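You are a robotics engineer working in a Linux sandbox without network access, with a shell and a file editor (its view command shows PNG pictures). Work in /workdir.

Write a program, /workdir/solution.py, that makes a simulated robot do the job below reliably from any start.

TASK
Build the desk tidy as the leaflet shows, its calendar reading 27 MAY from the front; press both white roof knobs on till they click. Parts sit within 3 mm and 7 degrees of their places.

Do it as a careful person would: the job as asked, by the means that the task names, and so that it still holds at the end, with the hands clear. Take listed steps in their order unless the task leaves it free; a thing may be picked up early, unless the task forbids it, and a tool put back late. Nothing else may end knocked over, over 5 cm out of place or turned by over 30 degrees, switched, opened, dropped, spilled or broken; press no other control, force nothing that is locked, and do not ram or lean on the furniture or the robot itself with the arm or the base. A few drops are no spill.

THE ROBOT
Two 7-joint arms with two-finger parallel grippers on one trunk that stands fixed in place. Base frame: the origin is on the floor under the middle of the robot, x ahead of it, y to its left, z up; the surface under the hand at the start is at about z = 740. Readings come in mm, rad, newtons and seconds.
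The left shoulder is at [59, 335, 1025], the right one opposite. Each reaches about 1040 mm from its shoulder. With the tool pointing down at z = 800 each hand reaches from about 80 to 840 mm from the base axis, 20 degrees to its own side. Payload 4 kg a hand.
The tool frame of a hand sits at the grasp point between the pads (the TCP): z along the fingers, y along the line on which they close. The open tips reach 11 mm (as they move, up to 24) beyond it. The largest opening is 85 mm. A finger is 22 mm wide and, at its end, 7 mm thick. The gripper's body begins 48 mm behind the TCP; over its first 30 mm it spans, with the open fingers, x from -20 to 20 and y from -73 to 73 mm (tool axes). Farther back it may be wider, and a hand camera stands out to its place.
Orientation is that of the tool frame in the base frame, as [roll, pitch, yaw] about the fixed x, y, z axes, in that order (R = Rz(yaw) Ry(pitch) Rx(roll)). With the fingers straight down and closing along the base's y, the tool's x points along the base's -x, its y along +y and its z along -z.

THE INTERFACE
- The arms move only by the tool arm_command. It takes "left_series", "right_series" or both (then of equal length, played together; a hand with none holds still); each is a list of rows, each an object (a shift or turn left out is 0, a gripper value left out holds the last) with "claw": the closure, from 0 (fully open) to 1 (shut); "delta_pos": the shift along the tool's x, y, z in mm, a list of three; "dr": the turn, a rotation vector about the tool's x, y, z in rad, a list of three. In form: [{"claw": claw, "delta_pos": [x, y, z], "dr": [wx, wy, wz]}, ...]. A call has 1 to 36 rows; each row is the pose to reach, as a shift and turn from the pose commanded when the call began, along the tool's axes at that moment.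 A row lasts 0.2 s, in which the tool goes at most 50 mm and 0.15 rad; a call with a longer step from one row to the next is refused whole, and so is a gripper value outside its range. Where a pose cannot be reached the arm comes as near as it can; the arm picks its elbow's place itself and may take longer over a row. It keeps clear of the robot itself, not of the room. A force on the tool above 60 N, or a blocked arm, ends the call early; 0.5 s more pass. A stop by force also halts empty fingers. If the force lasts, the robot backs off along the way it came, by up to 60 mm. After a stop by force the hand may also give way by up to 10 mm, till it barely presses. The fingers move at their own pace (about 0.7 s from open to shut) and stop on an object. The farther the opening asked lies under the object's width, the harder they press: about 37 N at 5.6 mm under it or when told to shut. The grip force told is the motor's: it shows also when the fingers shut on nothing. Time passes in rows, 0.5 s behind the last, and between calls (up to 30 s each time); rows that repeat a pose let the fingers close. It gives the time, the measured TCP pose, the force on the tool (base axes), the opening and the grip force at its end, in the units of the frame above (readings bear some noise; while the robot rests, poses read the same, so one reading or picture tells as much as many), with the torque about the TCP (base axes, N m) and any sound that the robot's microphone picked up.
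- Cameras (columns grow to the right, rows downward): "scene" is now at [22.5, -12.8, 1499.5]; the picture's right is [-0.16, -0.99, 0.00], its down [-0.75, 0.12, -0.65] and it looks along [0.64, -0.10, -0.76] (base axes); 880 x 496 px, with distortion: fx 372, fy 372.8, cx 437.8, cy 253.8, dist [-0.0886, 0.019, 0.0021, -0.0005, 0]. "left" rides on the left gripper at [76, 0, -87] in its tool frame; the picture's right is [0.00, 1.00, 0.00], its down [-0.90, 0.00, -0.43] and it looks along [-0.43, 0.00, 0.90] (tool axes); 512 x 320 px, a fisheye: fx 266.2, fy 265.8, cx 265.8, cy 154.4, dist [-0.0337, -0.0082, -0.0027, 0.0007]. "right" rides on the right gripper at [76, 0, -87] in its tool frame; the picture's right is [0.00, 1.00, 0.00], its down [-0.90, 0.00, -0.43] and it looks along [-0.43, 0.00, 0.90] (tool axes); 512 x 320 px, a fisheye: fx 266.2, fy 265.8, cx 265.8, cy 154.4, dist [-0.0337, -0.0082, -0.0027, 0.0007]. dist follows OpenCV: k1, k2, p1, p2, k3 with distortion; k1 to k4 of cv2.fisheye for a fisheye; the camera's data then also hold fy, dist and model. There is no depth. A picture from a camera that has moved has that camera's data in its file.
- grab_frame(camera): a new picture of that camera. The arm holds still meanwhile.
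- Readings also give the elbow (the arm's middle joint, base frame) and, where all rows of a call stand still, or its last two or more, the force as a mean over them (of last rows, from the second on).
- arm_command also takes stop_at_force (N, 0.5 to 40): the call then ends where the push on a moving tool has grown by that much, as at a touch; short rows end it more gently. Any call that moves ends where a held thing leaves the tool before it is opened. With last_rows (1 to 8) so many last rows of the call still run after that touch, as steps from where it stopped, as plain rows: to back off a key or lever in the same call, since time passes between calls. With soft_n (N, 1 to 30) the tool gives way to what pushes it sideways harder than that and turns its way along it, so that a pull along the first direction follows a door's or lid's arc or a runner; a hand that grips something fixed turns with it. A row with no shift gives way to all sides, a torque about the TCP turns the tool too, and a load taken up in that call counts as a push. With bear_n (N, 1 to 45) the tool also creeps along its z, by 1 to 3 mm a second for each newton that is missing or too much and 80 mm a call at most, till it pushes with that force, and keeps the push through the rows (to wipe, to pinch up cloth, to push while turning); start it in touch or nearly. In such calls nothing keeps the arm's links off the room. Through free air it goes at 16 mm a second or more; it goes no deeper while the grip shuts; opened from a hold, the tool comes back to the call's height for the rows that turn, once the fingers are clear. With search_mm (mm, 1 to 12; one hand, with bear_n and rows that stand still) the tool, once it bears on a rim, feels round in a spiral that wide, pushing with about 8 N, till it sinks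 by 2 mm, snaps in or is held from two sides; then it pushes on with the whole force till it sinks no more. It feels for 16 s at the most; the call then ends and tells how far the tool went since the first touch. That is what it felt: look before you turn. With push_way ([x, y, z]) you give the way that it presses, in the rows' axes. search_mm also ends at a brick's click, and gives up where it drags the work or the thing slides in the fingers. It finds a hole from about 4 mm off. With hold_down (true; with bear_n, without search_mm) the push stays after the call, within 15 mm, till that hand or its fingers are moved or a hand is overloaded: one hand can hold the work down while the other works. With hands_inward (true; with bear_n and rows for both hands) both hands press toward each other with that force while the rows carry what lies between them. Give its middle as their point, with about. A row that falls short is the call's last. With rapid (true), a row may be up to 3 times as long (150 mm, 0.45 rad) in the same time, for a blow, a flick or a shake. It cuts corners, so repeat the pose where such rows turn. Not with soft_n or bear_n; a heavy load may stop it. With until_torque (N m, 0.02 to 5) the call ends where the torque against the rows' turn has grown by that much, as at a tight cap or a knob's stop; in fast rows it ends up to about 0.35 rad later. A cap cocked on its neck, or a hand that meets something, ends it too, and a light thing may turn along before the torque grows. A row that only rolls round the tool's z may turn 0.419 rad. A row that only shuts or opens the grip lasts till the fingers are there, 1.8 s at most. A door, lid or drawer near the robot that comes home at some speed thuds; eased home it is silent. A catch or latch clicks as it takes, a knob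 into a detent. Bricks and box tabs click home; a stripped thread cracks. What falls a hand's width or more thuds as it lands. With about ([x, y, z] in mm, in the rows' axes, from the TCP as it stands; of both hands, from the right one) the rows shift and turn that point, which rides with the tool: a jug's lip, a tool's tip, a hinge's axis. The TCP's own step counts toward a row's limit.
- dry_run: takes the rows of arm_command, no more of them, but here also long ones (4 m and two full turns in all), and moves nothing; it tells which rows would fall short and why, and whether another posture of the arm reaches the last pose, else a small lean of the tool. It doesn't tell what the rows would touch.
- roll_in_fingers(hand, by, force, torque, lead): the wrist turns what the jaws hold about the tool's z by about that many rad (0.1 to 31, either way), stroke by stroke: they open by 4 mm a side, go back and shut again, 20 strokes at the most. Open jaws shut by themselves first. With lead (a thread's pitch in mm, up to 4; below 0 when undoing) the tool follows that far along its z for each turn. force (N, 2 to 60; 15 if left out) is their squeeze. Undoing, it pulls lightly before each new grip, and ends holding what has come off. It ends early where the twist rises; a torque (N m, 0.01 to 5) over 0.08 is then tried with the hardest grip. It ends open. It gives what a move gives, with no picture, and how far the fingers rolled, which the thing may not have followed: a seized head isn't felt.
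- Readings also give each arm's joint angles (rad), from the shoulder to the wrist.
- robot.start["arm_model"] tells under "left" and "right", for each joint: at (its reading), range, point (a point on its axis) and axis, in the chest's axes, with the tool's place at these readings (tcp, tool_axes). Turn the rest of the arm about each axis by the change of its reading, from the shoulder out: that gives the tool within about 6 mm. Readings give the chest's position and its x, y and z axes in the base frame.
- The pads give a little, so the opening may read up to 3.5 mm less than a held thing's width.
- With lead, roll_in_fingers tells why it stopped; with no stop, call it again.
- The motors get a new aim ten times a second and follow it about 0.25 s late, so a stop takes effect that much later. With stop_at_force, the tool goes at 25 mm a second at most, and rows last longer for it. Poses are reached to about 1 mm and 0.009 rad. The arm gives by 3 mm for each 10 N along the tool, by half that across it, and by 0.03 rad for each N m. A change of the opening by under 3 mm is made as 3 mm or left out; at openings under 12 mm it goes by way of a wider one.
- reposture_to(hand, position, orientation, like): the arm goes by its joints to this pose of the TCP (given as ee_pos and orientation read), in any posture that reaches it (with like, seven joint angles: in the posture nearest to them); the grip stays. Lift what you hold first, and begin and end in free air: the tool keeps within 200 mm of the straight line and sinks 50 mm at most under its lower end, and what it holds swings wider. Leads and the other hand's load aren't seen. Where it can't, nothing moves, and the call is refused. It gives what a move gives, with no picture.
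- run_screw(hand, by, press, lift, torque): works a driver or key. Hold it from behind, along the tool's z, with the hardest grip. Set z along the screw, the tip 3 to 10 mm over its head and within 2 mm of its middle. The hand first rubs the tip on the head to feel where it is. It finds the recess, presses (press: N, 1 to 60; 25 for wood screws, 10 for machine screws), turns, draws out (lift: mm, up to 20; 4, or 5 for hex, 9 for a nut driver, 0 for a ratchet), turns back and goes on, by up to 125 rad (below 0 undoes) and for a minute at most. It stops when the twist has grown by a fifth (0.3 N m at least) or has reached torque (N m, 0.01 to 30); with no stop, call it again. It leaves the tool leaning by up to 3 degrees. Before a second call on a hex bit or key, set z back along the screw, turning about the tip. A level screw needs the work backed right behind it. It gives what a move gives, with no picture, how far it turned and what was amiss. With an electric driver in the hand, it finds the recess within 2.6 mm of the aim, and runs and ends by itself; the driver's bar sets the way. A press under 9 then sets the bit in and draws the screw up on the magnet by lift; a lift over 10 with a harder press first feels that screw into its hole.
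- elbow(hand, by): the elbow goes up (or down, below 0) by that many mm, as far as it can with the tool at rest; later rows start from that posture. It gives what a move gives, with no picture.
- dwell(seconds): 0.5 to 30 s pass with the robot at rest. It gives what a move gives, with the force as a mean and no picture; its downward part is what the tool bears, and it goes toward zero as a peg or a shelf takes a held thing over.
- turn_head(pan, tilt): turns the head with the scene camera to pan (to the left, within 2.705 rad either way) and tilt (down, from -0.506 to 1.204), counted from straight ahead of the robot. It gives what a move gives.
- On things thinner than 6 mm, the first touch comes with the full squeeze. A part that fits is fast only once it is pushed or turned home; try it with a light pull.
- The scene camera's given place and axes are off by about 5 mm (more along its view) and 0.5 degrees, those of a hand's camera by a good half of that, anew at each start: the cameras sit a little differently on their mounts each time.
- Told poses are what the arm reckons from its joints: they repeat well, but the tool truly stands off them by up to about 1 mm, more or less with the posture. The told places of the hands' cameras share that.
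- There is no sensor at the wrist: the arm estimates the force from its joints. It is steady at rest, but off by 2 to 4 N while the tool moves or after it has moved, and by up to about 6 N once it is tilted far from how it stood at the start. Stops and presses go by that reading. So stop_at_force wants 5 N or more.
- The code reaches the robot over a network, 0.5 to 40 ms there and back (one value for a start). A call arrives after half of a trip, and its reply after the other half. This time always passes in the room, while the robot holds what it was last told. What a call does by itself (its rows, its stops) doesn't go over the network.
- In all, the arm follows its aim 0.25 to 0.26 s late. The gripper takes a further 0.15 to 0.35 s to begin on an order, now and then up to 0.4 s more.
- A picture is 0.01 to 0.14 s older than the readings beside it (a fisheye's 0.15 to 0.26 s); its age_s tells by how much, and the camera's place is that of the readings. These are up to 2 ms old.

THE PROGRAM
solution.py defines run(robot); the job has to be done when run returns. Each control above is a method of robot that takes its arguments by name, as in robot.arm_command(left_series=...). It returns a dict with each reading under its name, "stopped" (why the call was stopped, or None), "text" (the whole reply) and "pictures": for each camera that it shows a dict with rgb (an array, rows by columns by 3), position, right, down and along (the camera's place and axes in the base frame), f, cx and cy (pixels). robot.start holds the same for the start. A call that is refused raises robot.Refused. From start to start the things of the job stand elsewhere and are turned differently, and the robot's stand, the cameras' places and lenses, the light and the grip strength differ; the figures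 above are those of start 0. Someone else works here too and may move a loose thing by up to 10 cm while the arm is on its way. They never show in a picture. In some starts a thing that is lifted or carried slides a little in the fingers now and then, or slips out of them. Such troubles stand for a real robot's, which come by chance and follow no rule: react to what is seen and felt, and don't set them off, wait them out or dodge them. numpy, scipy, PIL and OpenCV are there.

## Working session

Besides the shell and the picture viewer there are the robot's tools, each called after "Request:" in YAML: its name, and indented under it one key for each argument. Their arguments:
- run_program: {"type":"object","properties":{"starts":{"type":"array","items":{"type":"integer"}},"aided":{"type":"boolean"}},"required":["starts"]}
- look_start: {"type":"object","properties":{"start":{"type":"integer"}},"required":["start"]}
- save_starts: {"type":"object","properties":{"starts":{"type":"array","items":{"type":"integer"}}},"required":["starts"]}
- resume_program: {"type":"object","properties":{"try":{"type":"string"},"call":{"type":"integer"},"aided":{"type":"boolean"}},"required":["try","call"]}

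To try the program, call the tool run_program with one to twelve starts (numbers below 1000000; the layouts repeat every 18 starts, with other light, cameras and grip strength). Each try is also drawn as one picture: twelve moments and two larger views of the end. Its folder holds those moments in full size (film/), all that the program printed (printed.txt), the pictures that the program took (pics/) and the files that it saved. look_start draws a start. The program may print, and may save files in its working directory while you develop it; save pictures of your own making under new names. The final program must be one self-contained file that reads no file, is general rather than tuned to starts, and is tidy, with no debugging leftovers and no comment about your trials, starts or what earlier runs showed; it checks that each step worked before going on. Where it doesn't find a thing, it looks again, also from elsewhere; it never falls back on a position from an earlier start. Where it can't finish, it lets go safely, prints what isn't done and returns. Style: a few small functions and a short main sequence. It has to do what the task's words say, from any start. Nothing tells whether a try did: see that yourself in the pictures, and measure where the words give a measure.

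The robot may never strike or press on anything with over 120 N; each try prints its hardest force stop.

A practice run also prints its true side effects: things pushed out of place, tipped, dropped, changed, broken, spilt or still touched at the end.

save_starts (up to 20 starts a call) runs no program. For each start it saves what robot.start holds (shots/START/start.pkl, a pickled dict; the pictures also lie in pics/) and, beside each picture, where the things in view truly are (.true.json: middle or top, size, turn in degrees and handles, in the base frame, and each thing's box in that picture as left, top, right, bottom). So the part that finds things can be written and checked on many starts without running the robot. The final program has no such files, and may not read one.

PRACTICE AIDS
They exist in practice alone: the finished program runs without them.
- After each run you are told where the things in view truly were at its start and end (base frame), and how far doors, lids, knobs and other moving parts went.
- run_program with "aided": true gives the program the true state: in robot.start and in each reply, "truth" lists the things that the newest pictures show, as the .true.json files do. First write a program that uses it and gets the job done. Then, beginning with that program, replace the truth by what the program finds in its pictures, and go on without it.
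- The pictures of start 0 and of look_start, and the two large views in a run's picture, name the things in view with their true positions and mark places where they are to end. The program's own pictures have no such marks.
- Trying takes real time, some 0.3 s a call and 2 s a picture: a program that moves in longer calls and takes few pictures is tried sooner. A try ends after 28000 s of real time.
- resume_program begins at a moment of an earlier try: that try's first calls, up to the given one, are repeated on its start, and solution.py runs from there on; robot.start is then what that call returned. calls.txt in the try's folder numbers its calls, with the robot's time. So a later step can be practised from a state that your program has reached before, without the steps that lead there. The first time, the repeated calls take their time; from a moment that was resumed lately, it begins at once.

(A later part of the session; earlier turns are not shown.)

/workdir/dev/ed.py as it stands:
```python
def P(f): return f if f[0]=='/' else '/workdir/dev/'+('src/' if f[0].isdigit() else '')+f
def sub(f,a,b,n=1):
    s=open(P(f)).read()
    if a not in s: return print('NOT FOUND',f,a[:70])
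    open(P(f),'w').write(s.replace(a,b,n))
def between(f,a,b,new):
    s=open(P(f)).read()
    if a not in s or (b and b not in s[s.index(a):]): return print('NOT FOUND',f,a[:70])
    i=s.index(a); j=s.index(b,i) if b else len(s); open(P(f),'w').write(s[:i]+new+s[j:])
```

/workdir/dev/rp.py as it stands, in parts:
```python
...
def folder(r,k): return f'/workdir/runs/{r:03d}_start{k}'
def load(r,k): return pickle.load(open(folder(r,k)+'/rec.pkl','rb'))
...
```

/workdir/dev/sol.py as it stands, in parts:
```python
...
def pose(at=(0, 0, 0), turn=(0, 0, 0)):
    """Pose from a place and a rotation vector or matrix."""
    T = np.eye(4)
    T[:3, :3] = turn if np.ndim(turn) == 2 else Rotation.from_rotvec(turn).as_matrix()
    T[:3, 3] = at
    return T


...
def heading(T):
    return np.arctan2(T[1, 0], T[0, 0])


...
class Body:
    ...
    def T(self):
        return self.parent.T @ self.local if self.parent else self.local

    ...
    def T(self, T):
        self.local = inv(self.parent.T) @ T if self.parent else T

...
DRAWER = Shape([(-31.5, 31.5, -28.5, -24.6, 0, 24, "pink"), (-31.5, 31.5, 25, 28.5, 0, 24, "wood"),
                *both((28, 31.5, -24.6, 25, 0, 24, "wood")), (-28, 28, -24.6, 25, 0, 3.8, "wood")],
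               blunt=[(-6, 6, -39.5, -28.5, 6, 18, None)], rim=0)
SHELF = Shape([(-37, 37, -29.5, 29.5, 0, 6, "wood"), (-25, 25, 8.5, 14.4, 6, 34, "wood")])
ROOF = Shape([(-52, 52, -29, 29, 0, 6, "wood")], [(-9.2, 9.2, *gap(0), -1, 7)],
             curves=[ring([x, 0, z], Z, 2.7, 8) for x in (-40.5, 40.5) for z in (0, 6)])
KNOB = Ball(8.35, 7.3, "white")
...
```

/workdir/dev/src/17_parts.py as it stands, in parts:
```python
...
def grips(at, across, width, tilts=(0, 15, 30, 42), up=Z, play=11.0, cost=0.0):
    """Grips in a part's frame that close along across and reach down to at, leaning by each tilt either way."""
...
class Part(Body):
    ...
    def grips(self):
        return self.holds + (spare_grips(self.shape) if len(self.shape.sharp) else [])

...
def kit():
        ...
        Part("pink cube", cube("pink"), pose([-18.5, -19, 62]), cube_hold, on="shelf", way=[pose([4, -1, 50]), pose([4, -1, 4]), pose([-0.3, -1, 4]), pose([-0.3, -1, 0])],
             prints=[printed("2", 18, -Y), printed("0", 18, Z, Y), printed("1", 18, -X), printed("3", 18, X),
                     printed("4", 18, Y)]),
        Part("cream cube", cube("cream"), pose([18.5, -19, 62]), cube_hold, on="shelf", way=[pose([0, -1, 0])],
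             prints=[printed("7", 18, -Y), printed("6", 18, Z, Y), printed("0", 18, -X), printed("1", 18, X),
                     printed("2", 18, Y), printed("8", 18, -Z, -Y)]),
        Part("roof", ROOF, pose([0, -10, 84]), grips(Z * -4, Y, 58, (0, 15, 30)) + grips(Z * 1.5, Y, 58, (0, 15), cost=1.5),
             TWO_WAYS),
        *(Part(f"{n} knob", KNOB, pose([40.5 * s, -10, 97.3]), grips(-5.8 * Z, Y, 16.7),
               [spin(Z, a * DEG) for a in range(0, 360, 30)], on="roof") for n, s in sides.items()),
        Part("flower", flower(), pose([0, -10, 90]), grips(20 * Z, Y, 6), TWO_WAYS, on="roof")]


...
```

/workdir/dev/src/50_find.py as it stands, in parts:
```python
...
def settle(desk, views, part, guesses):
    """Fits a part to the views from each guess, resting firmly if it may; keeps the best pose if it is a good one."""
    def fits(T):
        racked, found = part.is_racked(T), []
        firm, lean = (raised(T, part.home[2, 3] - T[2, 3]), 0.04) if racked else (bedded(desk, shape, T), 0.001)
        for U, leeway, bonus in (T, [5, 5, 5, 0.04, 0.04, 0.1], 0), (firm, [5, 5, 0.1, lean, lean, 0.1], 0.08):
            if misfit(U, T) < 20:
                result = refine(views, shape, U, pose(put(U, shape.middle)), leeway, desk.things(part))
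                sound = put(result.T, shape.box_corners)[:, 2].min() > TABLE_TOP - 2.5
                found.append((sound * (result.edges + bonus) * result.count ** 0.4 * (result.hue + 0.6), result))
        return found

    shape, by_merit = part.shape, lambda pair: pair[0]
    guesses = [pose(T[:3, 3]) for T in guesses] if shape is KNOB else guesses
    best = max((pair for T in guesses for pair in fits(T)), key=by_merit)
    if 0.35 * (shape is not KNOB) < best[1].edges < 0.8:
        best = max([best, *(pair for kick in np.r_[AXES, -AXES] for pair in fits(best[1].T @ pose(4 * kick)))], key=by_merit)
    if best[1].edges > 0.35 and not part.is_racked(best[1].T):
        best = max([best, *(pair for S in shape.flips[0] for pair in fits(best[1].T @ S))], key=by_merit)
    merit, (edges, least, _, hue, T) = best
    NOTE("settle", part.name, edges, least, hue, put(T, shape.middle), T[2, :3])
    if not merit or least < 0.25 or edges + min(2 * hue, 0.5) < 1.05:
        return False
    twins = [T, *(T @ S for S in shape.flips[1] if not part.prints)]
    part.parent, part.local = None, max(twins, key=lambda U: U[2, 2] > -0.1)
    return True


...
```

```bash
cd /workdir/dev; cat es.py; cat cs.py; ls /tmp/cs | head -50; (python3 es.py "19_*_drawer" 0 2 > /tmp/e0.txt 2>&1 &  python3 es.py "19_*_drawer" 1 2 > /tmp/e1.txt 2>&1; wait); cat /tmp/e0.txt /tmp/e1.txt
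```

```text
# evaluates settle on collected cases
import pickle,glob,sys,types,time,numpy as np
import sol
from sol import *
from hv import crop,sheet
np.set_printoptions(precision=2,suppress=True,linewidth=200)
TN={'drawer':'drawer','shelf':'shelf','green bar':'green month','blue bar':'blue month','white bar':'white month','pink cube':'pink date','cream cube':'cream date','roof':'roof','back wall':'back wall'}
def cases(pattern):
    for f in sorted(glob.glob('/tmp/cs/'+pattern+'.pkl')):
        start,cs=pickle.load(open(f,'rb'))
        for i,e in enumerate(cs): yield f.split('/')[-1][:-4]+'#%d'%i,start,e
def setup(start,e):
    d=Desk(types.SimpleNamespace(start=start)); s=e['state']
    for n,T in s['bodies'].items(): getattr(d,n).local=T
    for n,(T,seat,home,_) in s['parts'].items():
        p=d.parts[n]; p.seat,p.home,p.parent=seat,home,None if seat is None else d.base
        if T is not None: p.T=T
    views=[]
    for v in e['views']:
        c=Camera(); c.local,c.grey,c.bright=v['cam']
        views.append(View(v['pic'],v['told'],c,[Body(Shape([],blunt=[(*b,None) for b in B]),T) for B,T in v['hands']]))
    t=[t for t in e['truth'] if TN.get(e['name'],'zzz') in t['name']]
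    return d,views,d.parts[e['name']],t[0] if t else None
def judge(p,T,t):
    if T is None: return 'none'
    if not t: return '?'
    dist=np.linalg.norm(put(T,p.shape.middle)-t['centre']); tilt=np.degrees(np.arccos(np.clip(T[2,2],-1,1))); dy=(heading(T)/DEG-t['yaw']+180)%360-180
    return 'ok' if dist<3.5 and abs(tilt-t['tilt'])<5 and abs(dy)<5 else 'BAD(%.0f,%.0f,%.0f)'%(dist,tilt-t['tilt'],dy)
if __name__=='__main__':
    a,b=map(int,sys.argv[2:4])
    for j,(name,start,e) in enumerate(cases(sys.argv[1])):
        if j%b!=a: continue
        d,views,p,t=setup(start,e); old=judge(p,e['T'],t); log=[]; sol.NOTE=lambda *w: log.append(w)
        near=t and min(np.linalg.norm(put(T,p.shape.middle)-t['centre']) for T in e['guesses'])
        if near and near>25: continue
        ok=sol.settle(d,views,p,e['guesses']); new=judge(p,p.T if ok else None,t)
        print(name,e['caller'][:4],len(views),t and t['tilt'],old,'->',new,np.round(log[-1][2:5],2),flush=True)
# collects the settle calls of a run's part: cs.py run part start... -> /tmp/cs/run_start_part.pkl
from rp import *
import copy,re
def collect(r,k,name,most=14):
    m,R,d=at(r,k,name); st=m.settle; out=[]
    def hook(desk,views,part,guesses):
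        idx=[i for i in range(R.i) if R.rec[i][0]=='grab_frame']; truth=R.rec[idx[-1]][2].get('truth',[])
        vs=[dict(told=v.told,cam=(v.camera.local,v.camera.grey,v.camera.bright),hands=[(h.shape.boxes,h.T) for h in v.hands],pic=v.pic) for v in views]
        e=dict(at=R.i,views=vs,state=m._state(desk),guesses=guesses,truth=truth,caller=sys._getframe(1).f_code.co_name,name=name)
        e['ok']=st(desk,views,part,guesses); e['T']=part.T if e['ok'] else None; out.append(e)
        if len(out)>=most: raise Stop
        return e['ok']
    init=m.View.__init__
    def ini(self,picture,*a): self.pic=dict(picture); init(self,picture,*a)
    m.View.__init__=ini; m.settle=hook
    try: go(m,d,name)
    except AssertionError as e: print('diverged',e)
    os.makedirs('/tmp/cs',exist_ok=True); pickle.dump((R.start,out),open(f'/tmp/cs/{r}_{k}_{name}.pkl','wb')); print(r,k,name,len(out),flush=True)
if __name__=='__main__':
    for k in sys.argv[3:]:
        for name in sys.argv[2].split(','):
            try: collect(int(sys.argv[1]),int(k),name)
            except KeyError: pass
19_32_drawer.pkl
19_32_shelf.pkl
19_33_drawer.pkl
19_33_shelf.pkl
19_34_drawer.pkl
19_34_shelf.pkl
19_35_drawer.pkl
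19_35_shelf.pkl
19_36_drawer.pkl
19_37_drawer.pkl
19_37_shelf.pkl
19_38_drawer.pkl
19_38_shelf.pkl
19_39_drawer.pkl
19_39_shelf.pkl
19_42_drawer.pkl
19_42_shelf.pkl
19_46_drawer.pkl
19_48_drawer.pkl
19_48_shelf.pkl
19_49_drawer.pkl
19_32_drawer#0 reco 2 0 BAD(1,180,-180) -> ok [0.92 0.89 0.68]
19_32_drawer#4 pick 4 0 BAD(0,180,180) -> ok [0.9  0.85 0.79]
19_32_drawer#6 pick 3 90 ok -> ok [0.74 0.72 0.53]
19_33_drawer#1 pick 3 0 BAD(1,180,-180) -> ok [0.94 0.92 0.61]
19_33_drawer#3 pick 3 0 ok -> ok [0.89 0.82 0.6 ]
19_34_drawer#1 pick 3 0 BAD(1,180,-180) -> ok [0.93 0.89 0.66]
19_35_drawer#1 pick 3 0 BAD(0,180,-180) -> ok [0.85 0.83 0.77]
19_35_drawer#3 pick 3 90 ok -> ok [0.81 0.73 0.5 ]
19_35_drawer#5 pick 3 0 BAD(1,180,180) -> ok [0.87 0.77 0.78]
19_35_drawer#7 pick 3 90 ok -> ok [0.81 0.73 0.5 ]
19_35_drawer#11 rumm 3 0 BAD(1,180,-180) -> ok [0.92 0.88 0.73]
19_35_drawer#13 reco 2 90 ok -> ok [0.83 0.74 0.55]
19_36_drawer#1 pick 3 0 BAD(1,180,180) -> ok [0.77 0.61 0.57]
19_37_drawer#1 pick 3 6 BAD(1,168,-180) -> ok [0.8  0.69 0.8 ]
19_37_drawer#3 pick 3 90 ok -> ok [0.7  0.46 0.53]
19_37_drawer#5 pick 3 90 ok -> ok [0.82 0.79 0.67]
19_38_drawer#1 pick 3 0 ok -> ok [0.92 0.9  0.72]
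19_38_drawer#3 pick 3 0 BAD(2,180,180) -> ok [0.93 0.91 0.69]
19_38_drawer#5 pick 3 90 ok -> ok [0.71 0.34 0.55]
19_39_drawer#1 pick 3 0 BAD(0,180,-180) -> ok [0.92 0.9  0.7 ]
19_39_drawer#3 pick 3 90 ok -> ok [0.97 0.95 0.66]
19_42_drawer#1 pick 3 0 BAD(0,180,180) -> ok [0.88 0.82 0.76]
19_42_drawer#3 pick 3 0 ok -> ok [0.8  0.7  0.77]
19_42_drawer#5 pick 3 0 BAD(0,180,180) -> ok [0.79 0.69 0.81]
19_42_drawer#7 pick 3 90 none -> ok [0.57 0.32 0.38]
19_42_drawer#9 pick 3 90 ok -> ok [0.61 0.54 0.53]
19_46_drawer#1 pick 3 0 BAD(2,179,180) -> ok [0.81 0.78 0.76]
19_46_drawer#3 reco 4 180 none -> none [0.35 0.17 0.77]
19_48_drawer#1 pick 3 0 BAD(0,180,-180) -> ok [0.88 0.77 0.72]
19_48_drawer#3 pick 3 90 ok -> ok [0.85 0.82 0.51]
19_48_drawer#5 pick 3 90 ok -> ok [0.93 0.85 0.6 ]
19_49_drawer#1 pick 3 0 BAD(1,180,-180) -> ok [0.84 0.76 0.75]
19_49_drawer#3 reco 2 180 ok -> BAD(12,-4,-180) [0.8  0.77 0.81]
19_49_drawer#5 reco 2 180 BAD(11,-2,-180) -> BAD(11,-2,-180) [0.95 0.89 0.86]
19_49_drawer#7 reco 2 180 BAD(11,-2,180) -> BAD(12,-1,179) [0.84 0.68 0.86]
19_49_drawer#9 reco 2 180 BAD(11,-1,179) -> BAD(11,-1,179) [0.79 0.77 0.82]
19_49_drawer#11 reco 2 180 BAD(11,-1,-180) -> BAD(11,-1,-180) [0.89 0.86 0.87]
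19_32_drawer#3 rumm 3 0 BAD(1,180,180) -> ok [0.9  0.87 0.76]
19_32_drawer#5 reco 2 90 ok -> ok [0.77 0.75 0.49]
19_33_drawer#0 reco 2 0 ok -> ok [0.95 0.94 0.58]
19_33_drawer#2 reco 2 0 ok -> ok [0.86 0.82 0.56]
19_34_drawer#0 reco 2 0 BAD(1,180,-180) -> ok [0.95 0.94 0.69]
19_35_drawer#0 reco 2 0 BAD(0,180,-180) -> ok [0.86 0.8  0.73]
19_35_drawer#2 reco 2 90 ok -> ok [0.83 0.73 0.55]
19_35_drawer#4 reco 2 0 BAD(1,180,180) -> ok [0.95 0.93 0.75]
19_35_drawer#6 reco 2 90 ok -> ok [0.82 0.73 0.55]
19_35_drawer#8 reco 2 0 BAD(1,180,-180) -> ok [0.95 0.93 0.75]
19_35_drawer#12 pick 4 0 BAD(1,180,-180) -> ok [0.91 0.86 0.75]
19_36_drawer#0 reco 2 0 BAD(1,180,-180) -> ok [0.86 0.8  0.5 ]
19_36_drawer#2 reco 2 90 none -> none [0.77 0.77 0.07]
19_37_drawer#0 reco 2 6 BAD(1,168,-180) -> ok [0.9  0.87 0.8 ]
19_37_drawer#2 reco 2 90 BAD(1,-0,-180) -> ok [0.82 0.81 0.41]
19_37_drawer#4 reco 2 90 ok -> ok [0.81 0.81 0.73]
19_38_drawer#0 reco 2 0 BAD(1,180,179) -> ok [0.92 0.91 0.74]
19_38_drawer#2 reco 2 0 BAD(1,180,180) -> ok [0.92 0.91 0.69]
19_38_drawer#4 reco 2 90 ok -> ok [0.9  0.84 0.62]
19_39_drawer#0 reco 2 0 BAD(1,180,-180) -> ok [0.95 0.94 0.69]
19_39_drawer#2 reco 2 90 ok -> ok [0.96 0.95 0.66]
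19_42_drawer#0 reco 2 0 ok -> ok [0.91 0.9  0.73]
19_42_drawer#2 reco 2 0 ok -> ok [0.87 0.86 0.73]
19_42_drawer#4 reco 2 0 BAD(0,180,180) -> ok [0.86 0.8  0.8 ]
19_42_drawer#6 reco 2 90 BAD(0,-0,-179) -> ok [0.68 0.68 0.32]
19_42_drawer#8 reco 2 90 ok -> ok [0.7  0.67 0.54]
19_46_drawer#0 reco 2 0 BAD(2,180,-180) -> ok [0.86 0.85 0.74]
19_46_drawer#2 reco 2 180 none -> none [0.32 0.29 0.91]
19_48_drawer#0 reco 2 0 BAD(0,180,-180) -> ok [0.93 0.93 0.64]
19_48_drawer#2 reco 2 90 BAD(1,-0,-180) -> ok [0.87 0.86 0.44]
19_48_drawer#4 reco 2 90 ok -> ok [0.97 0.96 0.6 ]
19_49_drawer#0 reco 2 0 BAD(0,180,-180) -> ok [0.88 0.85 0.75]
19_49_drawer#2 reco 2 180 ok -> BAD(9,-1,90) [0.78 0.75 0.77]
19_49_drawer#4 reco 2 180 BAD(11,-1,-180) -> BAD(11,-1,-180) [0.95 0.89 0.83]
19_49_drawer#6 reco 2 180 ok -> BAD(11,-1,180) [0.93 0.91 0.71]
19_49_drawer#8 reco 2 180 BAD(12,-3,179) -> BAD(12,-3,179) [0.84 0.75 0.85]
19_49_drawer#10 reco 2 180 BAD(11,-1,-179) -> BAD(8,-6,-1) [0.84 0.7  0.79]
19_49_drawer#12 reco 2 180 BAD(13,-1,180) -> BAD(13,-1,180) [0.81 0.68 0.86]
```

```bash
cd /workdir/dev; cat x2.py; cat rp.py; cat mock.py; cat lg.sh; ls /workdir /workdir/*/ | head -60
```

```text
def build(desk):
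    P = desk.parts
    drop = int(desk.robot.start["left_ee_pos"][0] * 10) % 2
    for name in ["back wall", "left tall wall", "right tall wall", "roof", "left knob", *["right knob"] * (not drop), "flower"]:
        try:
            _install_few(desk, P[name])
        except Trouble as why:
            NOTE("TROUBLE", why)
            if "knob" not in name and name != "flower":
                raise
        if name == "back wall":
            persist(desk, "base", lambda: bring_round(desk), 5)
    for k in range(2 * drop):
        part = P["right knob"]
        NOTE("===== drop", k)
        for arm in desk.arms:
            if arm.held:
                put_away(desk, arm)
        try:
            step = pick_up(desk, part, find(desk, part))
            arm = step.arm
            arm.move(raised(arm.aim, 10 + 60 * k))
            arm.release()
            part.local, part.lost_at = None, part.middle
            NOTE("dropping at", part.lost_at)
            arm.move(pose([-60, 30 * arm.side, 20]) @ arm.aim, step=10, width=40)
        except Mishap as why:
            NOTE("MISHAP", why)
        find(desk, part)
        NOTE("found at", part.middle)
        for view in views_of(desk, part.middle, 130, 4):
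            NOTE("closeup", view.pixels(part.middle[None])[0])


def _install_few(desk, part):
    NOTE("=====", part.name)
    _L["states"][part.name] = len(_L["rec"]), _state(desk)
    if not persist(desk, part.name, lambda: attempt(desk, part), 2 if part.on == "roof" else 6):
        raise Trouble(f"the {part.name} would not go in its place")
# replay of a recorded run: rp(run, start, upto) -> module, locals of the innermost frames
import sys, pickle, importlib.util, glob, cv2, numpy as np, io, types, os
sys.path.insert(0,'/workdir/dev')
np.set_printoptions(precision=2,suppress=True,linewidth=200)
class Refused(Exception): pass
class Stop(BaseException): pass
def folder(r,k): return f'/workdir/runs/{r:03d}_start{k}'
def load(r,k): return pickle.load(open(folder(r,k)+'/rec.pkl','rb'))
def dec(rep):
    if isinstance(rep,str): return rep
    rep=dict(rep); rep['pictures']={n:dict(p,rgb=cv2.imdecode(np.frombuffer(p['rgb'],np.uint8),1)) for n,p in rep.get('pictures',{}).items()}; return rep
class Replay:
    Refused=Refused
    def __init__(s,r,k,upto):
        s.start,s.rec=load(r,k); s.i=0; s.upto=upto
    def __getattr__(s,name):
        def call(**kw):
            if s.i>=s.upto or s.i>=len(s.rec):
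                f=sys._getframe(1); s.frames={}
                while f: s.frames.setdefault(f.f_code.co_name,dict(f.f_locals)); f=f.f_back
                s.next=(name,kw); raise Stop
            n,k0,rep=s.rec[s.i]; s.i+=1
            assert n==name,(s.i,n,name)
            if isinstance(rep,str): raise Refused(rep)
            return dec(rep)
        return call
def rp(r,k,upto=1e9,own=True,verbose=False):
    spec=importlib.util.spec_from_file_location('runsol',folder(r,k)+'/solution.py' if own else '/workdir/solution.py'); m=importlib.util.module_from_spec(spec); sys.modules['runsol']=m; spec.loader.exec_module(m)
    R=Replay(r,k,upto)
    m.NOTE=lambda *w: print(R.i,*map(m._fmt,w)) if verbose else None
    try: m._run(R)
    except Stop: pass
    return m,R
def module(path,name='runsol'):
    spec=importlib.util.spec_from_file_location(name,path); m=importlib.util.module_from_spec(spec); sys.modules[name]=m; spec.loader.exec_module(m); return m
def at(r,k,name,upto=1e9,own=True,verbose=False):
    """the desk as it was when that part's turn came"""
    m=module(folder(r,k)+'/solution.py' if own else '/workdir/solution.py'); R=Replay(r,k,upto)
    states,old=pickle.load(open(folder(r,k)+'/states.pkl','rb')); n,state=states[name]
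    last=[c[2] for c in R.rec[:n] if not isinstance(c[2],str) and 'left_ee_pos' in c[2]][-1]
    fake=types.SimpleNamespace(dwell=lambda seconds:last)
    d=m._restore(fake,state,old[1] if old else R.start); d.robot=R; R.i=n
    for a in d.arms: a.robot=R
    m.NOTE=lambda *w: print(R.i,*map(m._fmt,w)) if verbose else None
    return m,R,d
def go(m,d,name):
    try: m._install(d,d.parts[name])
    except Stop: pass
    except m.Trouble as e: print('Trouble',e)
def pic(r,k,i,rec={}):
    if (r,k) not in rec: rec[r,k]=load(r,k)[1]
    return list(dec(rec[r,k][i][2])['pictures'].values())[0]
def calls(r,k,a,b,thing='zzz'):
    for i,(n,kw,rep) in list(enumerate(load(r,k)[1]))[a:b]:
        if isinstance(rep,str): print(i,n,'REFUSED',rep,kw); continue
        h=kw.get('hand') or kw.get('camera') or ([x[:-7] for x in kw if x.endswith('_series')] or [''])[0]
        s=''
        if h in('left','right') and h+'_ee_pos' in rep: s='%s %s w%.1f F%s'%(np.array(rep[h+'_ee_pos']),np.degrees(rep[h+'_orientation']).round(1),rep[h+'_grip_width'],np.array(rep[h+'_contact_force']))
        print(i,n,h,len(kw.get(h+'_series',[])) or '',s,(rep.get('stopped') or '')[:14],*[(t['centre'],t['yaw'],t.get('tilt')) for t in rep.get('truth',[]) if thing in t['name']],rep.get('time_s',''))
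if __name__=='__main__':
    calls(*map(int,sys.argv[1:5]),*sys.argv[5:])
# kinematic mock: perfect vision, checks planning and travel
from t10 import *
import sol, traceback
class Refused(Exception): pass
class M:
    Refused=Refused
    def __init__(s,k):
        s.start=R(k if k<10 or k==11 else 108+k).start; s.st=dict(s.start); s.t=0; s.n=0; s.desk=None
    def setT(s,h,T):
        s.st[h+'_ee_pos']=T[:3,3]; s.st[h+'_orientation']=Rotation.from_matrix(T[:3,:3]).as_euler('xyz'); a=s.desk.arms[HANDS.index(h)]; q=a.posture(T)
        if np.isnan(q).any(): print('   UNREACHABLE',h,T[:3,3].round(),[f.name for f in traceback.extract_stack()[-6:-2]])
        else: s.st[h+'_joint angles']=q*a.signs
    def out(s): s.n+=1; return dict(s.st,stopped=None,text='')
    def reposture_to(s,hand,position,orientation,like):
        s.t+=.8+abs(np.array(like)-s.st[hand+'_joint angles']).max()/.32
        s.setT(hand,pose(position,Rotation.from_euler('xyz',orientation).as_matrix())); return s.out()
    def arm_command(s,**kw):
        h=[h for h in HANDS if h+'_series' in kw][0]; rows=kw[h+'_series']; a=s.desk.arms[HANDS.index(h)]; s.t+=.5+.2*len(rows)
        s.setT(h,a.aim@pose(rows[-1]['delta_pos'],rows[-1].get('dr',(0,0,0))))
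        if 'claw' in rows[-1]: s.st[h+'_grip_width']=85*(1-rows[-1]['claw']) or W[0]; s.t+=.7
        return s.out()
    def dwell(s,seconds): s.t+=seconds; return s.out()
W=[0]; DBG={}; import os; SKIP=[x for x in os.environ.get('ONLY','').split(',') if x]
def go(k,lay,verbose):
    m=M(k); d=Desk(m); m.desk=d
    sol.NOTE=lambda *w: print('  ',*[('%.1f'%x if isinstance(x,float) else x) for x in w]) if w[0] in verbose and (w[0]!='plan' or not w[8] or w[4] or max(w[10])>20) else None
    for a in d.arms: d.park(a)
    for n,T in lay.items(): (d.parts[n] if n in d.parts else getattr(d,n)).local=T
    for n in [*RACKED,'back wall']: d.parts[n].home=d.parts[n].T
    Desk.look=lambda s,a: (m.dwell(.5),None)[1]
    def sv(desk,arm):
        w=desk.other(arm)
        if arm.held:
            if w.aim is w.rest: print('   NO WATCHER',arm.held.name)
            elif 'watch' in verbose:
                e=(w.T@w.mount)[:3,3]-arm.held.middle; print('   watch',arm.held.name,'d %.0f'%np.linalg.norm(e),'face %.2f'%abs(unit(e)@arm.T[:3,1]),'up %.2f'%unit(e)[2])
        return []
    sol.side_views=sv
    sol.recognise=sol.settle=sol.read_prints=lambda *a: True
    sol.hole_in=lambda *a:-Z
    sol.measure_tidy=lambda *a:1; sol.measure_held=lambda *a:None; sol.fit=lambda *a:[np.ones(30)]
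    sol.search=lambda view,bodies,starts,*a:[(1,bodies[0].T)]
    th=sol.take_hold
    def t(arm,S,T,o,w): W[0]=w; r=th(arm,S,T,o,w); W[0]=0; return r
    sol.take_hold=t
    try:
        for p in d.parts.values():
            if SKIP and p.name not in SKIP and p.shape is not BACK_WALL: p.parent,p.seat,p.local=d.base,p.place,p.place; continue
            t0=time.time(); install(d,p)
            if p.shape is BACK_WALL: persist(d,'base',lambda:bring_round(d),5)
            if 'time' in verbose: print('  ',p.name,'sim %.0f cpu %.1f'%(m.t,time.time()-t0))
        print(k,'OK sim %.0f calls %d'%(m.t,m.n))
    except Trouble as e: print(k,'FAIL',p.name,e,[f.name+str(f.lineno) for f in traceback.extract_tb(e.__traceback__)][2:]); DBG.update(d=d,e=e)
    sol.take_hold=th
def layout(k):
    L=pickle.load(open(f'/tmp/lay{k}.pkl','rb')); K={p.name:p for p in kit()}; D=data(k) if k<10 or k==11 else None
    for n,m in NAMES.items() if D else ():
        t=truth(D,n)
        if t: L[m]=tpose(t[0],BASE if m=='base' else K[m].shape)
    c=L['cream cube']; L['cream cube']=pose(c[:3,3],Z*(-np.pi/2+(heading(c)+np.pi/4)%(np.pi/2)-np.pi/4))@spin(X,-np.pi/2)
    L['roof'][2,3]=754
    return L
if __name__=='__main__':
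    for k in map(int,sys.argv[2:]): go(k,layout(k),sys.argv[1].split(','))
#!/bin/bash
# lg.sh run start from [to-pattern]
sed -n "/===== $3/,/${4:-END real}/p" /workdir/runs/$(printf %03d $1)_start$2/log.txt | grep -v "${X:- tidy \| shares \| side }" | sed 's/stopped in row \([0-9]*\).*/STOP\1/; s/stopped.*: the held.*/LEFT/; s/  */ /g' | cut -c1-140
/workdir:
dev
pics
runs
shots
solution.py
start0

/workdir/dev/:
a1.py
build.sh
collect.py
cs.py
ds.py
ed.py
es.py
faces.pkl
hole.py
hues.py
hv.py
kb.py
kv.py
lg.sh
lib0.py
log.txt
mklay.py
mock.py
resume.py
rp.py
slides.py
sol.py
src
src_014
stats.py
sv.py
t1.py
t10.py
t11.py
t12.py
t13.py
t14.py
t15.py
t2.py
t20.py
t3.py
t4.py
t5.py
t6.py
t7.py
t8.py
t9.py
tail.py
tv.py
util.py
x1.py
x2.py
x3.py

/workdir/pics/:
```

```bash
cd /workdir/dev; for s in 32 33 34 35 37 38 39 42 48; do echo "--- $s"; ./lg.sh 19 $s "left knob" | head -12; done 2>&1 | cut -c1-150 | head -120; ls ../runs/019_start48 ../runs/019_start48/film | head -40
```

```text
--- 32
866@1329 ===== left knob
874@1339 settle left knob 0.74 0.72 0.72 [ 542.02 -339.62 753.3 ] [0. 0. 1.]
874@1339 hole 0.10 [ 1. -0.06 0.08]
874@1339 plan left knob right slack 0.00 w 16.70 final True tilts [0. 0.]
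877@1342 settle left knob 0.72 0.70 0.71 [ 542.04 -339.45 753.32] [ 0. -0. 1.]
877@1342 MISHAP it is not as it was
883@1347 settle left knob 0.81 0.68 0.63 [ 542.27 -339.33 753.31] [ 0. -0. 1.]
892@1366 hole 0.16 [ 0.24 -0.97 0.06]
892@1366 plan left knob right slack 0.00 w 16.70 final True tilts [0. 0.]
895@1369 settle left knob 0.76 0.55 0.69 [ 542.11 -339.54 753.3 ] [-0. -0. 1.]
895@1369 MISHAP it is not as it was
901@1374 settle left knob 0.95 0.93 0.57 [ 542.17 -339.82 753.31] [-0. 0. 1.]
--- 33
842@1364 ===== left knob
849@1373 settle left knob 1.00 1.00 0.50 [ 488.46 -376.89 747.32] [0. 0. 1.]
849@1373 hole 0.00 [ 0.71 0. -0.7 ]
849@1373 plan left knob right slack 0.00 w 16.70 final True tilts [0. 0.]
852@1376 settle left knob 1.00 1.00 0.53 [ 488.38 -377.05 747.29] [-0. -0. 1.]
852@1376 MISHAP it is not as it was
858@1381 settle left knob 0.88 0.75 0.37 [ 488.6 -377.18 747.31] [ 0. -0. 1.]
867@1399 hole 0.04 [ 0.24 -0.97 0.06]
867@1399 plan left knob right slack 0.00 w 16.70 final True tilts [0. 0.]
870@1402 settle left knob 0.77 0.60 0.41 [ 488.5 -377.07 747.3 ] [-0. 0. 1.]
870@1402 MISHAP it is not as it was
876@1407 settle left knob 0.91 0.82 0.63 [ 488.61 -377.13 747.32] [-0. 0. 1.]
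--- 34
959@1628 ===== left knob
968@1643 settle left knob 0.90 0.90 0.54 [ 599.11 -212.48 753.32] [-0. -0. 1.]
968@1643 hole 0.00 [ 0.71 0. -0.7 ]
968@1643 plan left knob right slack 0.00 w 16.70 final True tilts [0. 0.]
971@1646 settle left knob 0.88 0.88 0.60 [ 598.99 -212.38 753.34] [0. 0. 1.]
971@1646 MISHAP it is not as it was
977@1650 settle left knob 1.00 1.00 0.50 [ 599.28 -212.3 753.31] [0. 0. 1.]
986@1669 hole 0.03 [ 0.56 -0.83 0.07]
986@1669 plan left knob right slack 0.00 w 16.70 final True tilts [0. 0.]
989@1673 settle left knob 0.97 0.93 0.56 [ 599.36 -212.3 753.33] [0. 0. 1.]
989@1673 MISHAP it is not as it was
995@1677 settle left knob 0.89 0.78 0.62 [ 599.25 -212.48 753.31] [-0. -0. 1.]
--- 35
1014@1692 ===== left knob
1022@1703 settle left knob 0.88 0.75 0.53 [ 646.5 -236.01 753.3 ] [0. 0. 1.]
1022@1703 hole 0.00 [ 0.71 0. -0.7 ]
1022@1703 plan left knob right slack 0.00 w 16.70 final True tilts [0. 0.]
1025@1706 settle left knob 0.85 0.75 0.53 [ 646.44 -236.05 753.32] [-0. 0. 1.]
1025@1706 MISHAP it is not as it was
1031@1711 settle left knob 1.00 1.00 0.48 [ 646.48 -235.88 753.32] [0. 0. 1.]
1040@1730 hole 0.11 [ 0.69 -0.73 -0.06]
1040@1730 plan left knob right slack 0.00 w 16.70 final True tilts [0. 0.]
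1043@1735 settle left knob 0.97 0.90 0.54 [ 646.38 -236. 753.31] [-0. -0. 1.]
1043@1735 MISHAP it is not as it was
1049@1740 settle left knob 0.91 0.82 0.58 [ 646.46 -236.12 753.3 ] [ 0. -0. 1.]
--- 37
876@1335 ===== left knob
883@1345 settle left knob 0.76 0.72 0.63 [ 604.76 -440.5 753.32] [-0. -0. 1.]
883@1345 hole 0.14 [ 0.92 -0.35 0.17]
883@1345 plan left knob right slack 0.00 w 16.70 final True tilts [0. 0.]
886@1348 settle left knob 0.78 0.72 0.64 [ 604.72 -440.43 753.33] [-0. -0. 1.]
886@1348 MISHAP it is not as it was
892@1353 settle left knob 0.85 0.80 0.62 [ 604.9 -440.55 753.3 ] [ 0. -0. 1.]
901@1372 hole 0.16 [ 0.32 -0.95 -0.01]
901@1372 plan left knob right slack 0.00 w 16.70 final True tilts [0. 0.]
904@1376 settle left knob 0.77 0.70 0.68 [ 604.55 -440.64 753.3 ] [-0. -0. 1.]
904@1376 MISHAP it is not as it was
910@1380 settle left knob 0.93 0.85 0.52 [ 604.6 -440.3 753.31] [0. 0. 1.]
--- 38
829@1287 ===== left knob
837@1300 settle left knob 0.76 0.53 0.60 [ 869.91 -402.68 747.3 ] [0. 0. 1.]
837@1300 hole 0.01 [-0.93 0.33 -0.14]
837@1300 plan left knob right slack 0.00 w 16.70 final True tilts [30. 30.]
840@1304 settle left knob 0.79 0.57 0.63 [ 869.66 -402.59 747.34] [-0. 0. 1.]
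840@1304 MISHAP it is not as it was
846@1311 settle left knob 0.89 0.85 0.60 [ 870.13 -402.88 747.3 ] [-0. -0. 1.]
855@1328 hole 0.25 [-0.44 -0.9 0.03]
855@1328 plan left knob right slack 0.00 w 16.70 final True tilts [30. 30.]
858@1333 settle left knob 0.82 0.70 0.58 [ 869.91 -402.77 747.34] [-0. -0. 1.]
858@1333 MISHAP it is not as it was
864@1339 settle left knob 0.77 0.70 0.60 [ 869.4 -402.06 747.31] [0. 0. 1.]
--- 39
857@1342 ===== left knob
865@1352 settle left knob 0.86 0.72 0.68 [ 438.41 -147.04 747.31] [0. 0. 1.]
865@1352 hole 0.09 [ 1. -0.06 0.08]
865@1352 plan left knob right slack 0.00 w 16.70 final True tilts [0. 0.]
868@1355 settle left knob 0.79 0.65 0.74 [ 438.4 -146.95 747.31] [0. 0. 1.]
868@1355 MISHAP it is not as it was
874@1361 settle left knob 0.75 0.72 0.45 [ 438.7 -147.29 747.3 ] [-0. 0. 1.]
883@1380 hole 0.02 [ 0.63 -0.78 0.01]
883@1380 plan left knob right slack 0.00 w 16.70 final True tilts [0. 0.]
886@1384 settle left knob 0.78 0.70 0.45 [ 438.59 -147.38 747.29] [-0. 0. 1.]
886@1384 MISHAP it is not as it was
892@1389 settle left knob 0.89 0.80 0.49 [ 438.52 -147.62 747.31] [0. 0. 1.]
--- 42
932@1515 ===== left knob
943@1533 settle left knob 0.70 0.65 0.20 [ 574.19 -306.86 747.3 ] [-0. 0. 1.]
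943@1533 hole 0.06 [ 0.92 -0.4 0.06]
943@1533 plan left knob right slack 0.00 w 16.70 final True tilts [0. 0.]
946@1537 settle left knob 0.78 0.65 0.30 [ 574.05 -307.05 747.31] [ 0. -0. 1.]
946@1537 MISHAP it is not as it was
952@1542 settle left knob 0.59 0.57 0.20 [ 573.95 -306.39 747.31] [-0. -0. 1.]
958@1551 settle left knob 0.70 0.57 0.45 [ 574.45 -306.57 747.84] [-0. 0. 1.]
967@1567 hole 0.16 [ 0.32 -0.95 -0.01]
967@1567 plan left knob right slack 0.00 w 16.70 final True tilts [0. 0.]
970@1570 settle left knob 0.69 0.42 0.40 [ 574.38 -307.01 747.3 ] [0. 0. 1.]
970@1570 MISHAP it is not as it was
--- 48
881@1424 ===== left knob
888@1437 settle left knob 0.76 0.68 0.73 [1043.37 -429.68 747.3 ] [0. 0. 1.]
888@1437 hole 0.00 [ 0.71 0. -0.7 ]
888@1437 MISHAP there is no way to grip it as it lies
894@1443 settle left knob 0.78 0.75 0.82 [1043.63 -429.39 747.3 ] [-0. -0. 1.]
894@1443 hole 0.07 [-0.44 -0.9 0.03]
894@1443 MISHAP there is no way to grip it as it lies
900@1449 settle left knob 0.65 0.60 0.80 [1043.85 -429.27 747.3 ] [-0. -0. 1.]
900@1449 hole 0.09 [-0.44 -0.9 0.03]
900@1449 MISHAP there is no way to grip it as it lies
906@1455 settle left knob 0.72 0.62 0.78 [1043.37 -429.6 747.3 ] [0. 0. 1.]
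906@1455 hole 0.00 [ 0.71 0. -0.7 ]
../runs/019_start48:
calls.txt
film
film.png
log.txt
pics
printed.txt
rec.pkl
solution.py
states.pkl

../runs/019_start48/film:
00_0s.png
01_50s.png
02_98s.png
03_147s.png
04_238s.png
05_333s.png
06_534s.png
07_734s.png
08_915s.png
09_1072s.png
10_1320s.png
11_1505s.png
```

View /workdir/runs/019_start48/film.png

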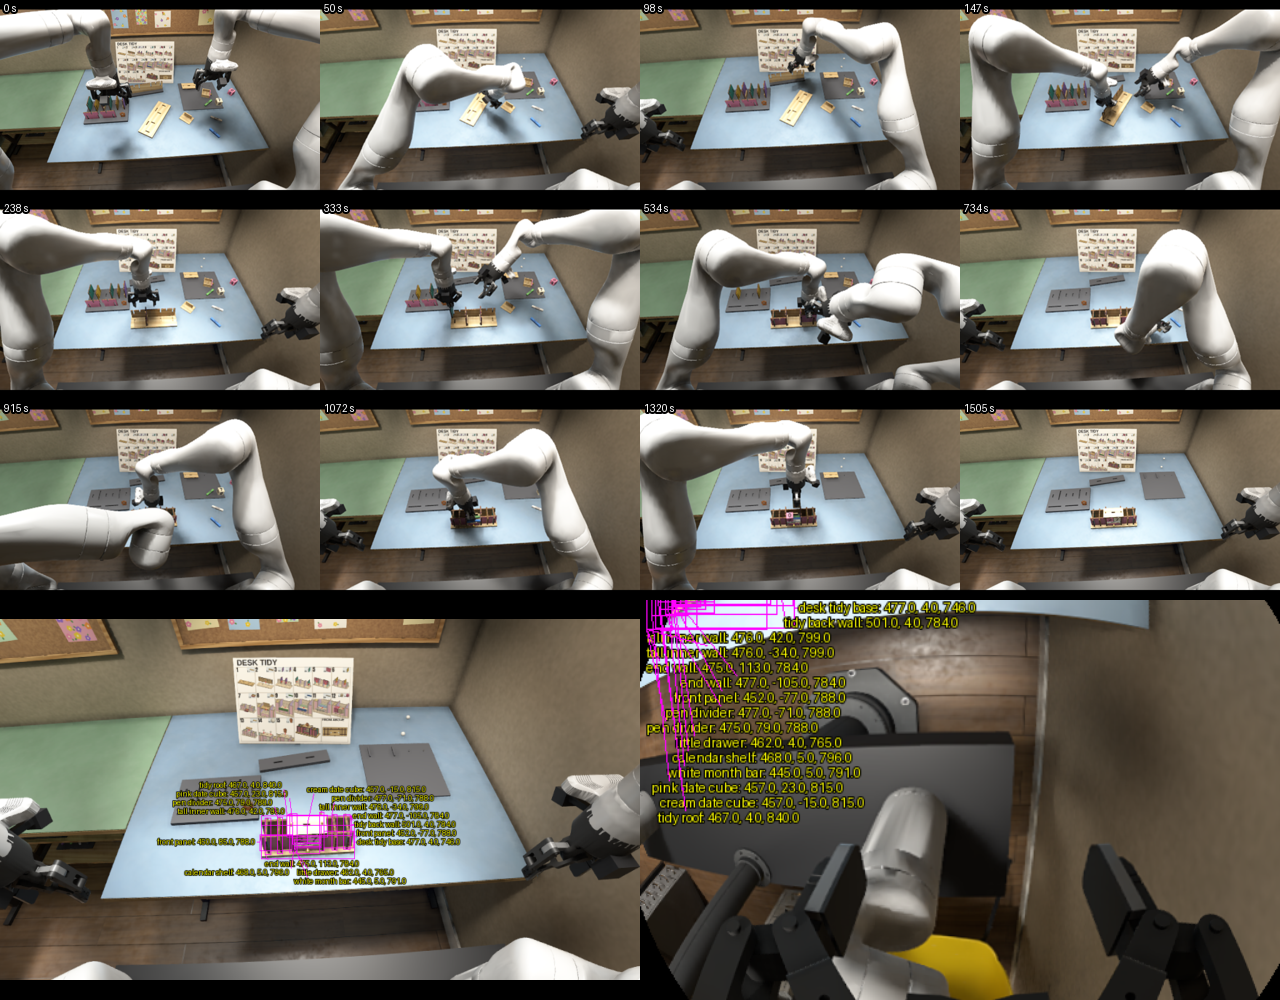

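```bash
cd /workdir/dev; python3 - <<'E'
from rp import *
for k in (48,):
    st,_=pickle.load(open(folder(19,k)+'/states.pkl','rb'))
    for n in ('back wall','roof','left knob'):
        s=st[n][1]
        print(n,[(m,s['parts'][m][0][:3,3].round() if s['parts'][m][0] is not None else None) for m in ('left knob','right knob','roof')])
for k in range(18):
    L=pickle.load(open(f'/tmp/lay{k}.pkl','rb'))
    print(k,[L[n][:3,3].round() for n in ('left knob','right knob') if L.get(n) is not None], L['table'][:2,3].round())
E
```

```text
back wall [('left knob', array([1046., -430.,  747.])), ('right knob', array([ 940., -384.,  747.])), ('roof', array([ 848., -281.,  746.]))]
roof [('left knob', array([1046., -430.,  747.])), ('right knob', array([ 940., -384.,  747.])), ('roof', array([ 848., -281.,  746.]))]
left knob [('left knob', array([1046., -430.,  747.])), ('right knob', array([ 940., -384.,  747.])), ('roof', array([467.,   4., 837.]))]
0 [array([ 542., -435.,  746.]), array([ 942., -338.,  747.])] [685. -36.]
1 [array([ 500., -501.,  747.]), array([ 610., -436.,  753.])] [581. -26.]
2 [array([ 705., -538.,  747.]), array([ 872., -403.,  746.])] [678. -30.]
3 [array([ 446., -146.,  747.]), array([446.,  18., 746.])] [632.  69.]
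4 [array([ 520., -407.,  746.]), array([ 814., -114.,  747.])] [686.  13.]
5 [array([ 547., -407.,  753.]), array([ 713., -438.,  752.])] [ 631. -101.]
6 [array([ 580., -305.,  747.]), array([ 767., -122.,  747.])] [729.  19.]
7 [array([ 538., -363.,  752.]), array([ 795., -361.,  747.])] [585.  65.]
8 [array([819., -70., 747.]), array([ 875., -314.,  747.])] [636.  68.]
9 [array([ 444., -272.,  747.]), array([ 330., -176.,  746.])] [574.  13.]
10 [array([ 429., -123.,  747.]), array([ 671., -384.,  753.])] [580. -32.]
11 [array([ 597., -190.,  752.]), array([ 519., -130.,  746.])] [630. -36.]
12 [array([ 548., -422.,  747.]), array([ 575., -374.,  747.])] [750. -36.]
13 [array([ 754., -119.,  753.]), array([ 928., -258.,  747.])] [691.  66.]
14 [array([ 553., -351.,  753.]), array([ 756., -365.,  747.])] [587.   6.]
15 [array([ 482., -376.,  747.]), array([ 720., -273.,  753.])] [671. -27.]
16 [array([ 691., -425.,  747.]), array([ 944., -213.,  747.])] [691.  66.]
17 [array([ 655., -235.,  753.]), array([ 633., -345.,  753.])] [686.  18.]
```

```bash
cd /workdir/dev; ls ../shots | tr '\n' ' '; ls ../shots/120 ../shots/120/pics; cat mklay.py; python3 - <<'E'
from rp import *
import glob,re
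seen={}
for f in sorted(glob.glob('/workdir/runs/*/states.pkl')):
    r,k=map(int,re.findall(r'(\d+)_start(\d+)',f)[0])
    try: st,_=pickle.load(open(f,'rb'))
    except Exception: continue
    if 'back wall' in st:
        s=st['back wall'][1]
        seen.setdefault(k%18,[]).append((r,k,[tuple(s['parts'][m][0][:2,3].round().astype(int).tolist()) if s['parts'][m][0] is not None else None for m in ('left knob','right knob')]))
for k in sorted(seen): print(k,seen[k][-3:])
E
```

```text
0 1 10 100 101 102 103 104 105 106 107 108 109 11 110 111 112 113 114 115 116 117 118 119 12 120 121 122 123 124 125 126 127 128 129 13 130 131 132 133 134 135 136 137 138 139 14 15 16 17 2 3 4 5 6 7 8 9 ../shots/120:
pics
start.pkl

../shots/120/pics:
000_left.json
000_left.png
000_left.true.json
000_right.json
000_right.png
000_right.true.json
000_scene.json
000_scene.png
000_scene.true.json
from sv import *
for k in map(int,sys.argv[1:]):
    for s0 in (k+108,k+90,k+126):
        if not 100<=s0<140: continue
        (name,s,p,T,parked),=cases([s0]); d,v=view_of(s,p,parked)
        if not find_furniture(d,v): continue
        find_loose(d,v); ok=True
        for n,m in NAMES.items():
            t=tr(T,n)
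            if t:
                b=d.base if m=='base' else d.parts[m]; b.local=tpose(t[0],b.shape)
        print(k,s0,[(n,None if d.parts[n].local is None else (*d.parts[n].middle[:2].round().astype(int).tolist(),round(heading(d.parts[n].T)/DEG))) for n in ('roof','cream cube','left knob','right knob')],flush=True)
        if all(p.local is not None for p in d.parts.values()):
            pickle.dump({n:b.local for n,b in [*d.parts.items(),*((n,getattr(d,n)) for n in 'table leaflet mat rack stand base'.split())]},open(f'/tmp/lay{k}.pkl','wb')); break
0 [(14, 0, [(541, -437), (939, -337)]), (15, 18, [(538, -434), (936, -332)]), (19, 36, [(541, -439), (941, -333)])]
1 [(14, 1, [(607, -445), (496, -512)]), (15, 19, [(603, -445), (495, -509)]), (19, 37, [(611, -448), (492, -506)])]
2 [(14, 2, [(705, -542), (874, -407)]), (15, 20, [(868, -406), (708, -546)]), (19, 38, [(871, -403), (711, -546)])]
3 [(14, 3, [(438, -149), (438, 15)]), (15, 21, [(440, -149), (439, 15)]), (19, 39, [(441, -148), (439, 15)])]
4 [(15, 22, [(521, -398), (808, -105)])]
5 [(14, 5, [(541, -396), (707, -427)]), (15, 23, [(543, -396), (712, -427)])]
6 [(19, 42, [(579, -310), (759, -126)])]
7 [(14, 7, [(533, -363), (789, -361)]), (15, 25, [(535, -365), (785, -358)])]
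8 [(15, 26, [(871, -316), (815, -75)])]
9 [(14, 9, [(447, -269), (333, -174)]), (15, 27, [(446, -267), (333, -174)])]
10 [(19, 46, [(666, -387), (423, -124)])]
12 [(14, 12, [(945, -386), (1051, -434)]), (19, 48, [(1046, -430), (940, -384)])]
13 [(19, 49, [(745, -121), (930, -261)])]
14 [(19, 32, [(547, -343), (749, -358)])]
15 [(19, 33, [(490, -376), (677, -399)])]
16 [(19, 34, [(594, -208), (671, -409)])]
17 [(19, 35, [(653, -238), (634, -348)])]
```

```bash
cd /workdir/dev; python3 - <<'E'
from ed import *
sub('50_find.py','guesses = [pose(T[:3, 3]) for T in guesses] if shape is KNOB else guesses','guesses = [pose(T[:3, 3], Z * heading(T)) for T in guesses] if shape is KNOB else guesses')
sub('50_find.py','''    if not merit or least < 0.25 or edges + min(2 * hue, 0.5) < 1.05:''','''    if not merit or least < 0.25 or edges + np.clip(2 * hue, 0.35 * (shape in (DRAWER, SHELF, ROOF)), 0.5) < 1.05:''')
sub('17_parts.py','grips(-5.8 * Z, Y, 16.7),','grips(-5.8 * Z, Y, 16.7, (0, 15, 30, 42, 52, 60)),')
import pickle,numpy as np
L=pickle.load(open('/tmp/lay12.pkl','rb')); L['left knob'][:2,3]=1043.4,-429.6; L['right knob'][:2,3]=938,-384; pickle.dump(L,open('/tmp/lay12.pkl','wb'))
E
./build.sh; ONLY="left knob,right knob,flower" python3 mock.py MISHAP,plan,travel 12 16 13 0
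```

```text
   plan back wall left slack 6.0 w 6 final True tilts [16. 15.]
   MISHAP there is no way to grip it as it lies
left knob: there is no way to grip it as it lies
   MISHAP there is no way to grip it as it lies
left knob: there is no way to grip it as it lies
   MISHAP there is no way to grip it as it lies
left knob: there is no way to grip it as it lies
   MISHAP there is no way to grip it as it lies
left knob: there is no way to grip it as it lies
   MISHAP there is no way to grip it as it lies
left knob: there is no way to grip it as it lies
   MISHAP there is no way to grip it as it lies
left knob: there is no way to grip it as it lies
   MISHAP there is no way to grip it as it lies
left knob: there is no way to grip it as it lies
   MISHAP there is no way to grip it as it lies
left knob: there is no way to grip it as it lies
   MISHAP there is no way to grip it as it lies
left knob: there is no way to grip it as it lies
   MISHAP there is no way to grip it as it lies
left knob: there is no way to grip it as it lies
   MISHAP there is no way to grip it as it lies
left knob: there is no way to grip it as it lies
   MISHAP there is no way to grip it as it lies
left knob: there is no way to grip it as it lies
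12 FAIL left knob the left knob would not go in its place []
   plan back wall left slack 0.0 w 6 final True tilts [40. 40.]
   travel right 3 17.3 18
   NO WATCHER left knob
   plan right knob right slack 0.0 w 16.7 final True tilts [42. 42.]
   NO WATCHER right knob
16 OK sim 264 calls 140
   plan back wall left slack 0.0 w 6 final True tilts [40. 40.]
   NO WATCHER left knob
   plan right knob right slack 0.0 w 16.7 final True tilts [30. 30.]
   NO WATCHER right knob
13 OK sim 252 calls 133
   plan back wall right slack -15.0 w 6 final True tilts [30. 30.]
   NO WATCHER left knob
   plan right knob right slack 0.0 w 16.7 final True tilts [30. 30.]
   NO WATCHER right knob
0 OK sim 240 calls 137
```

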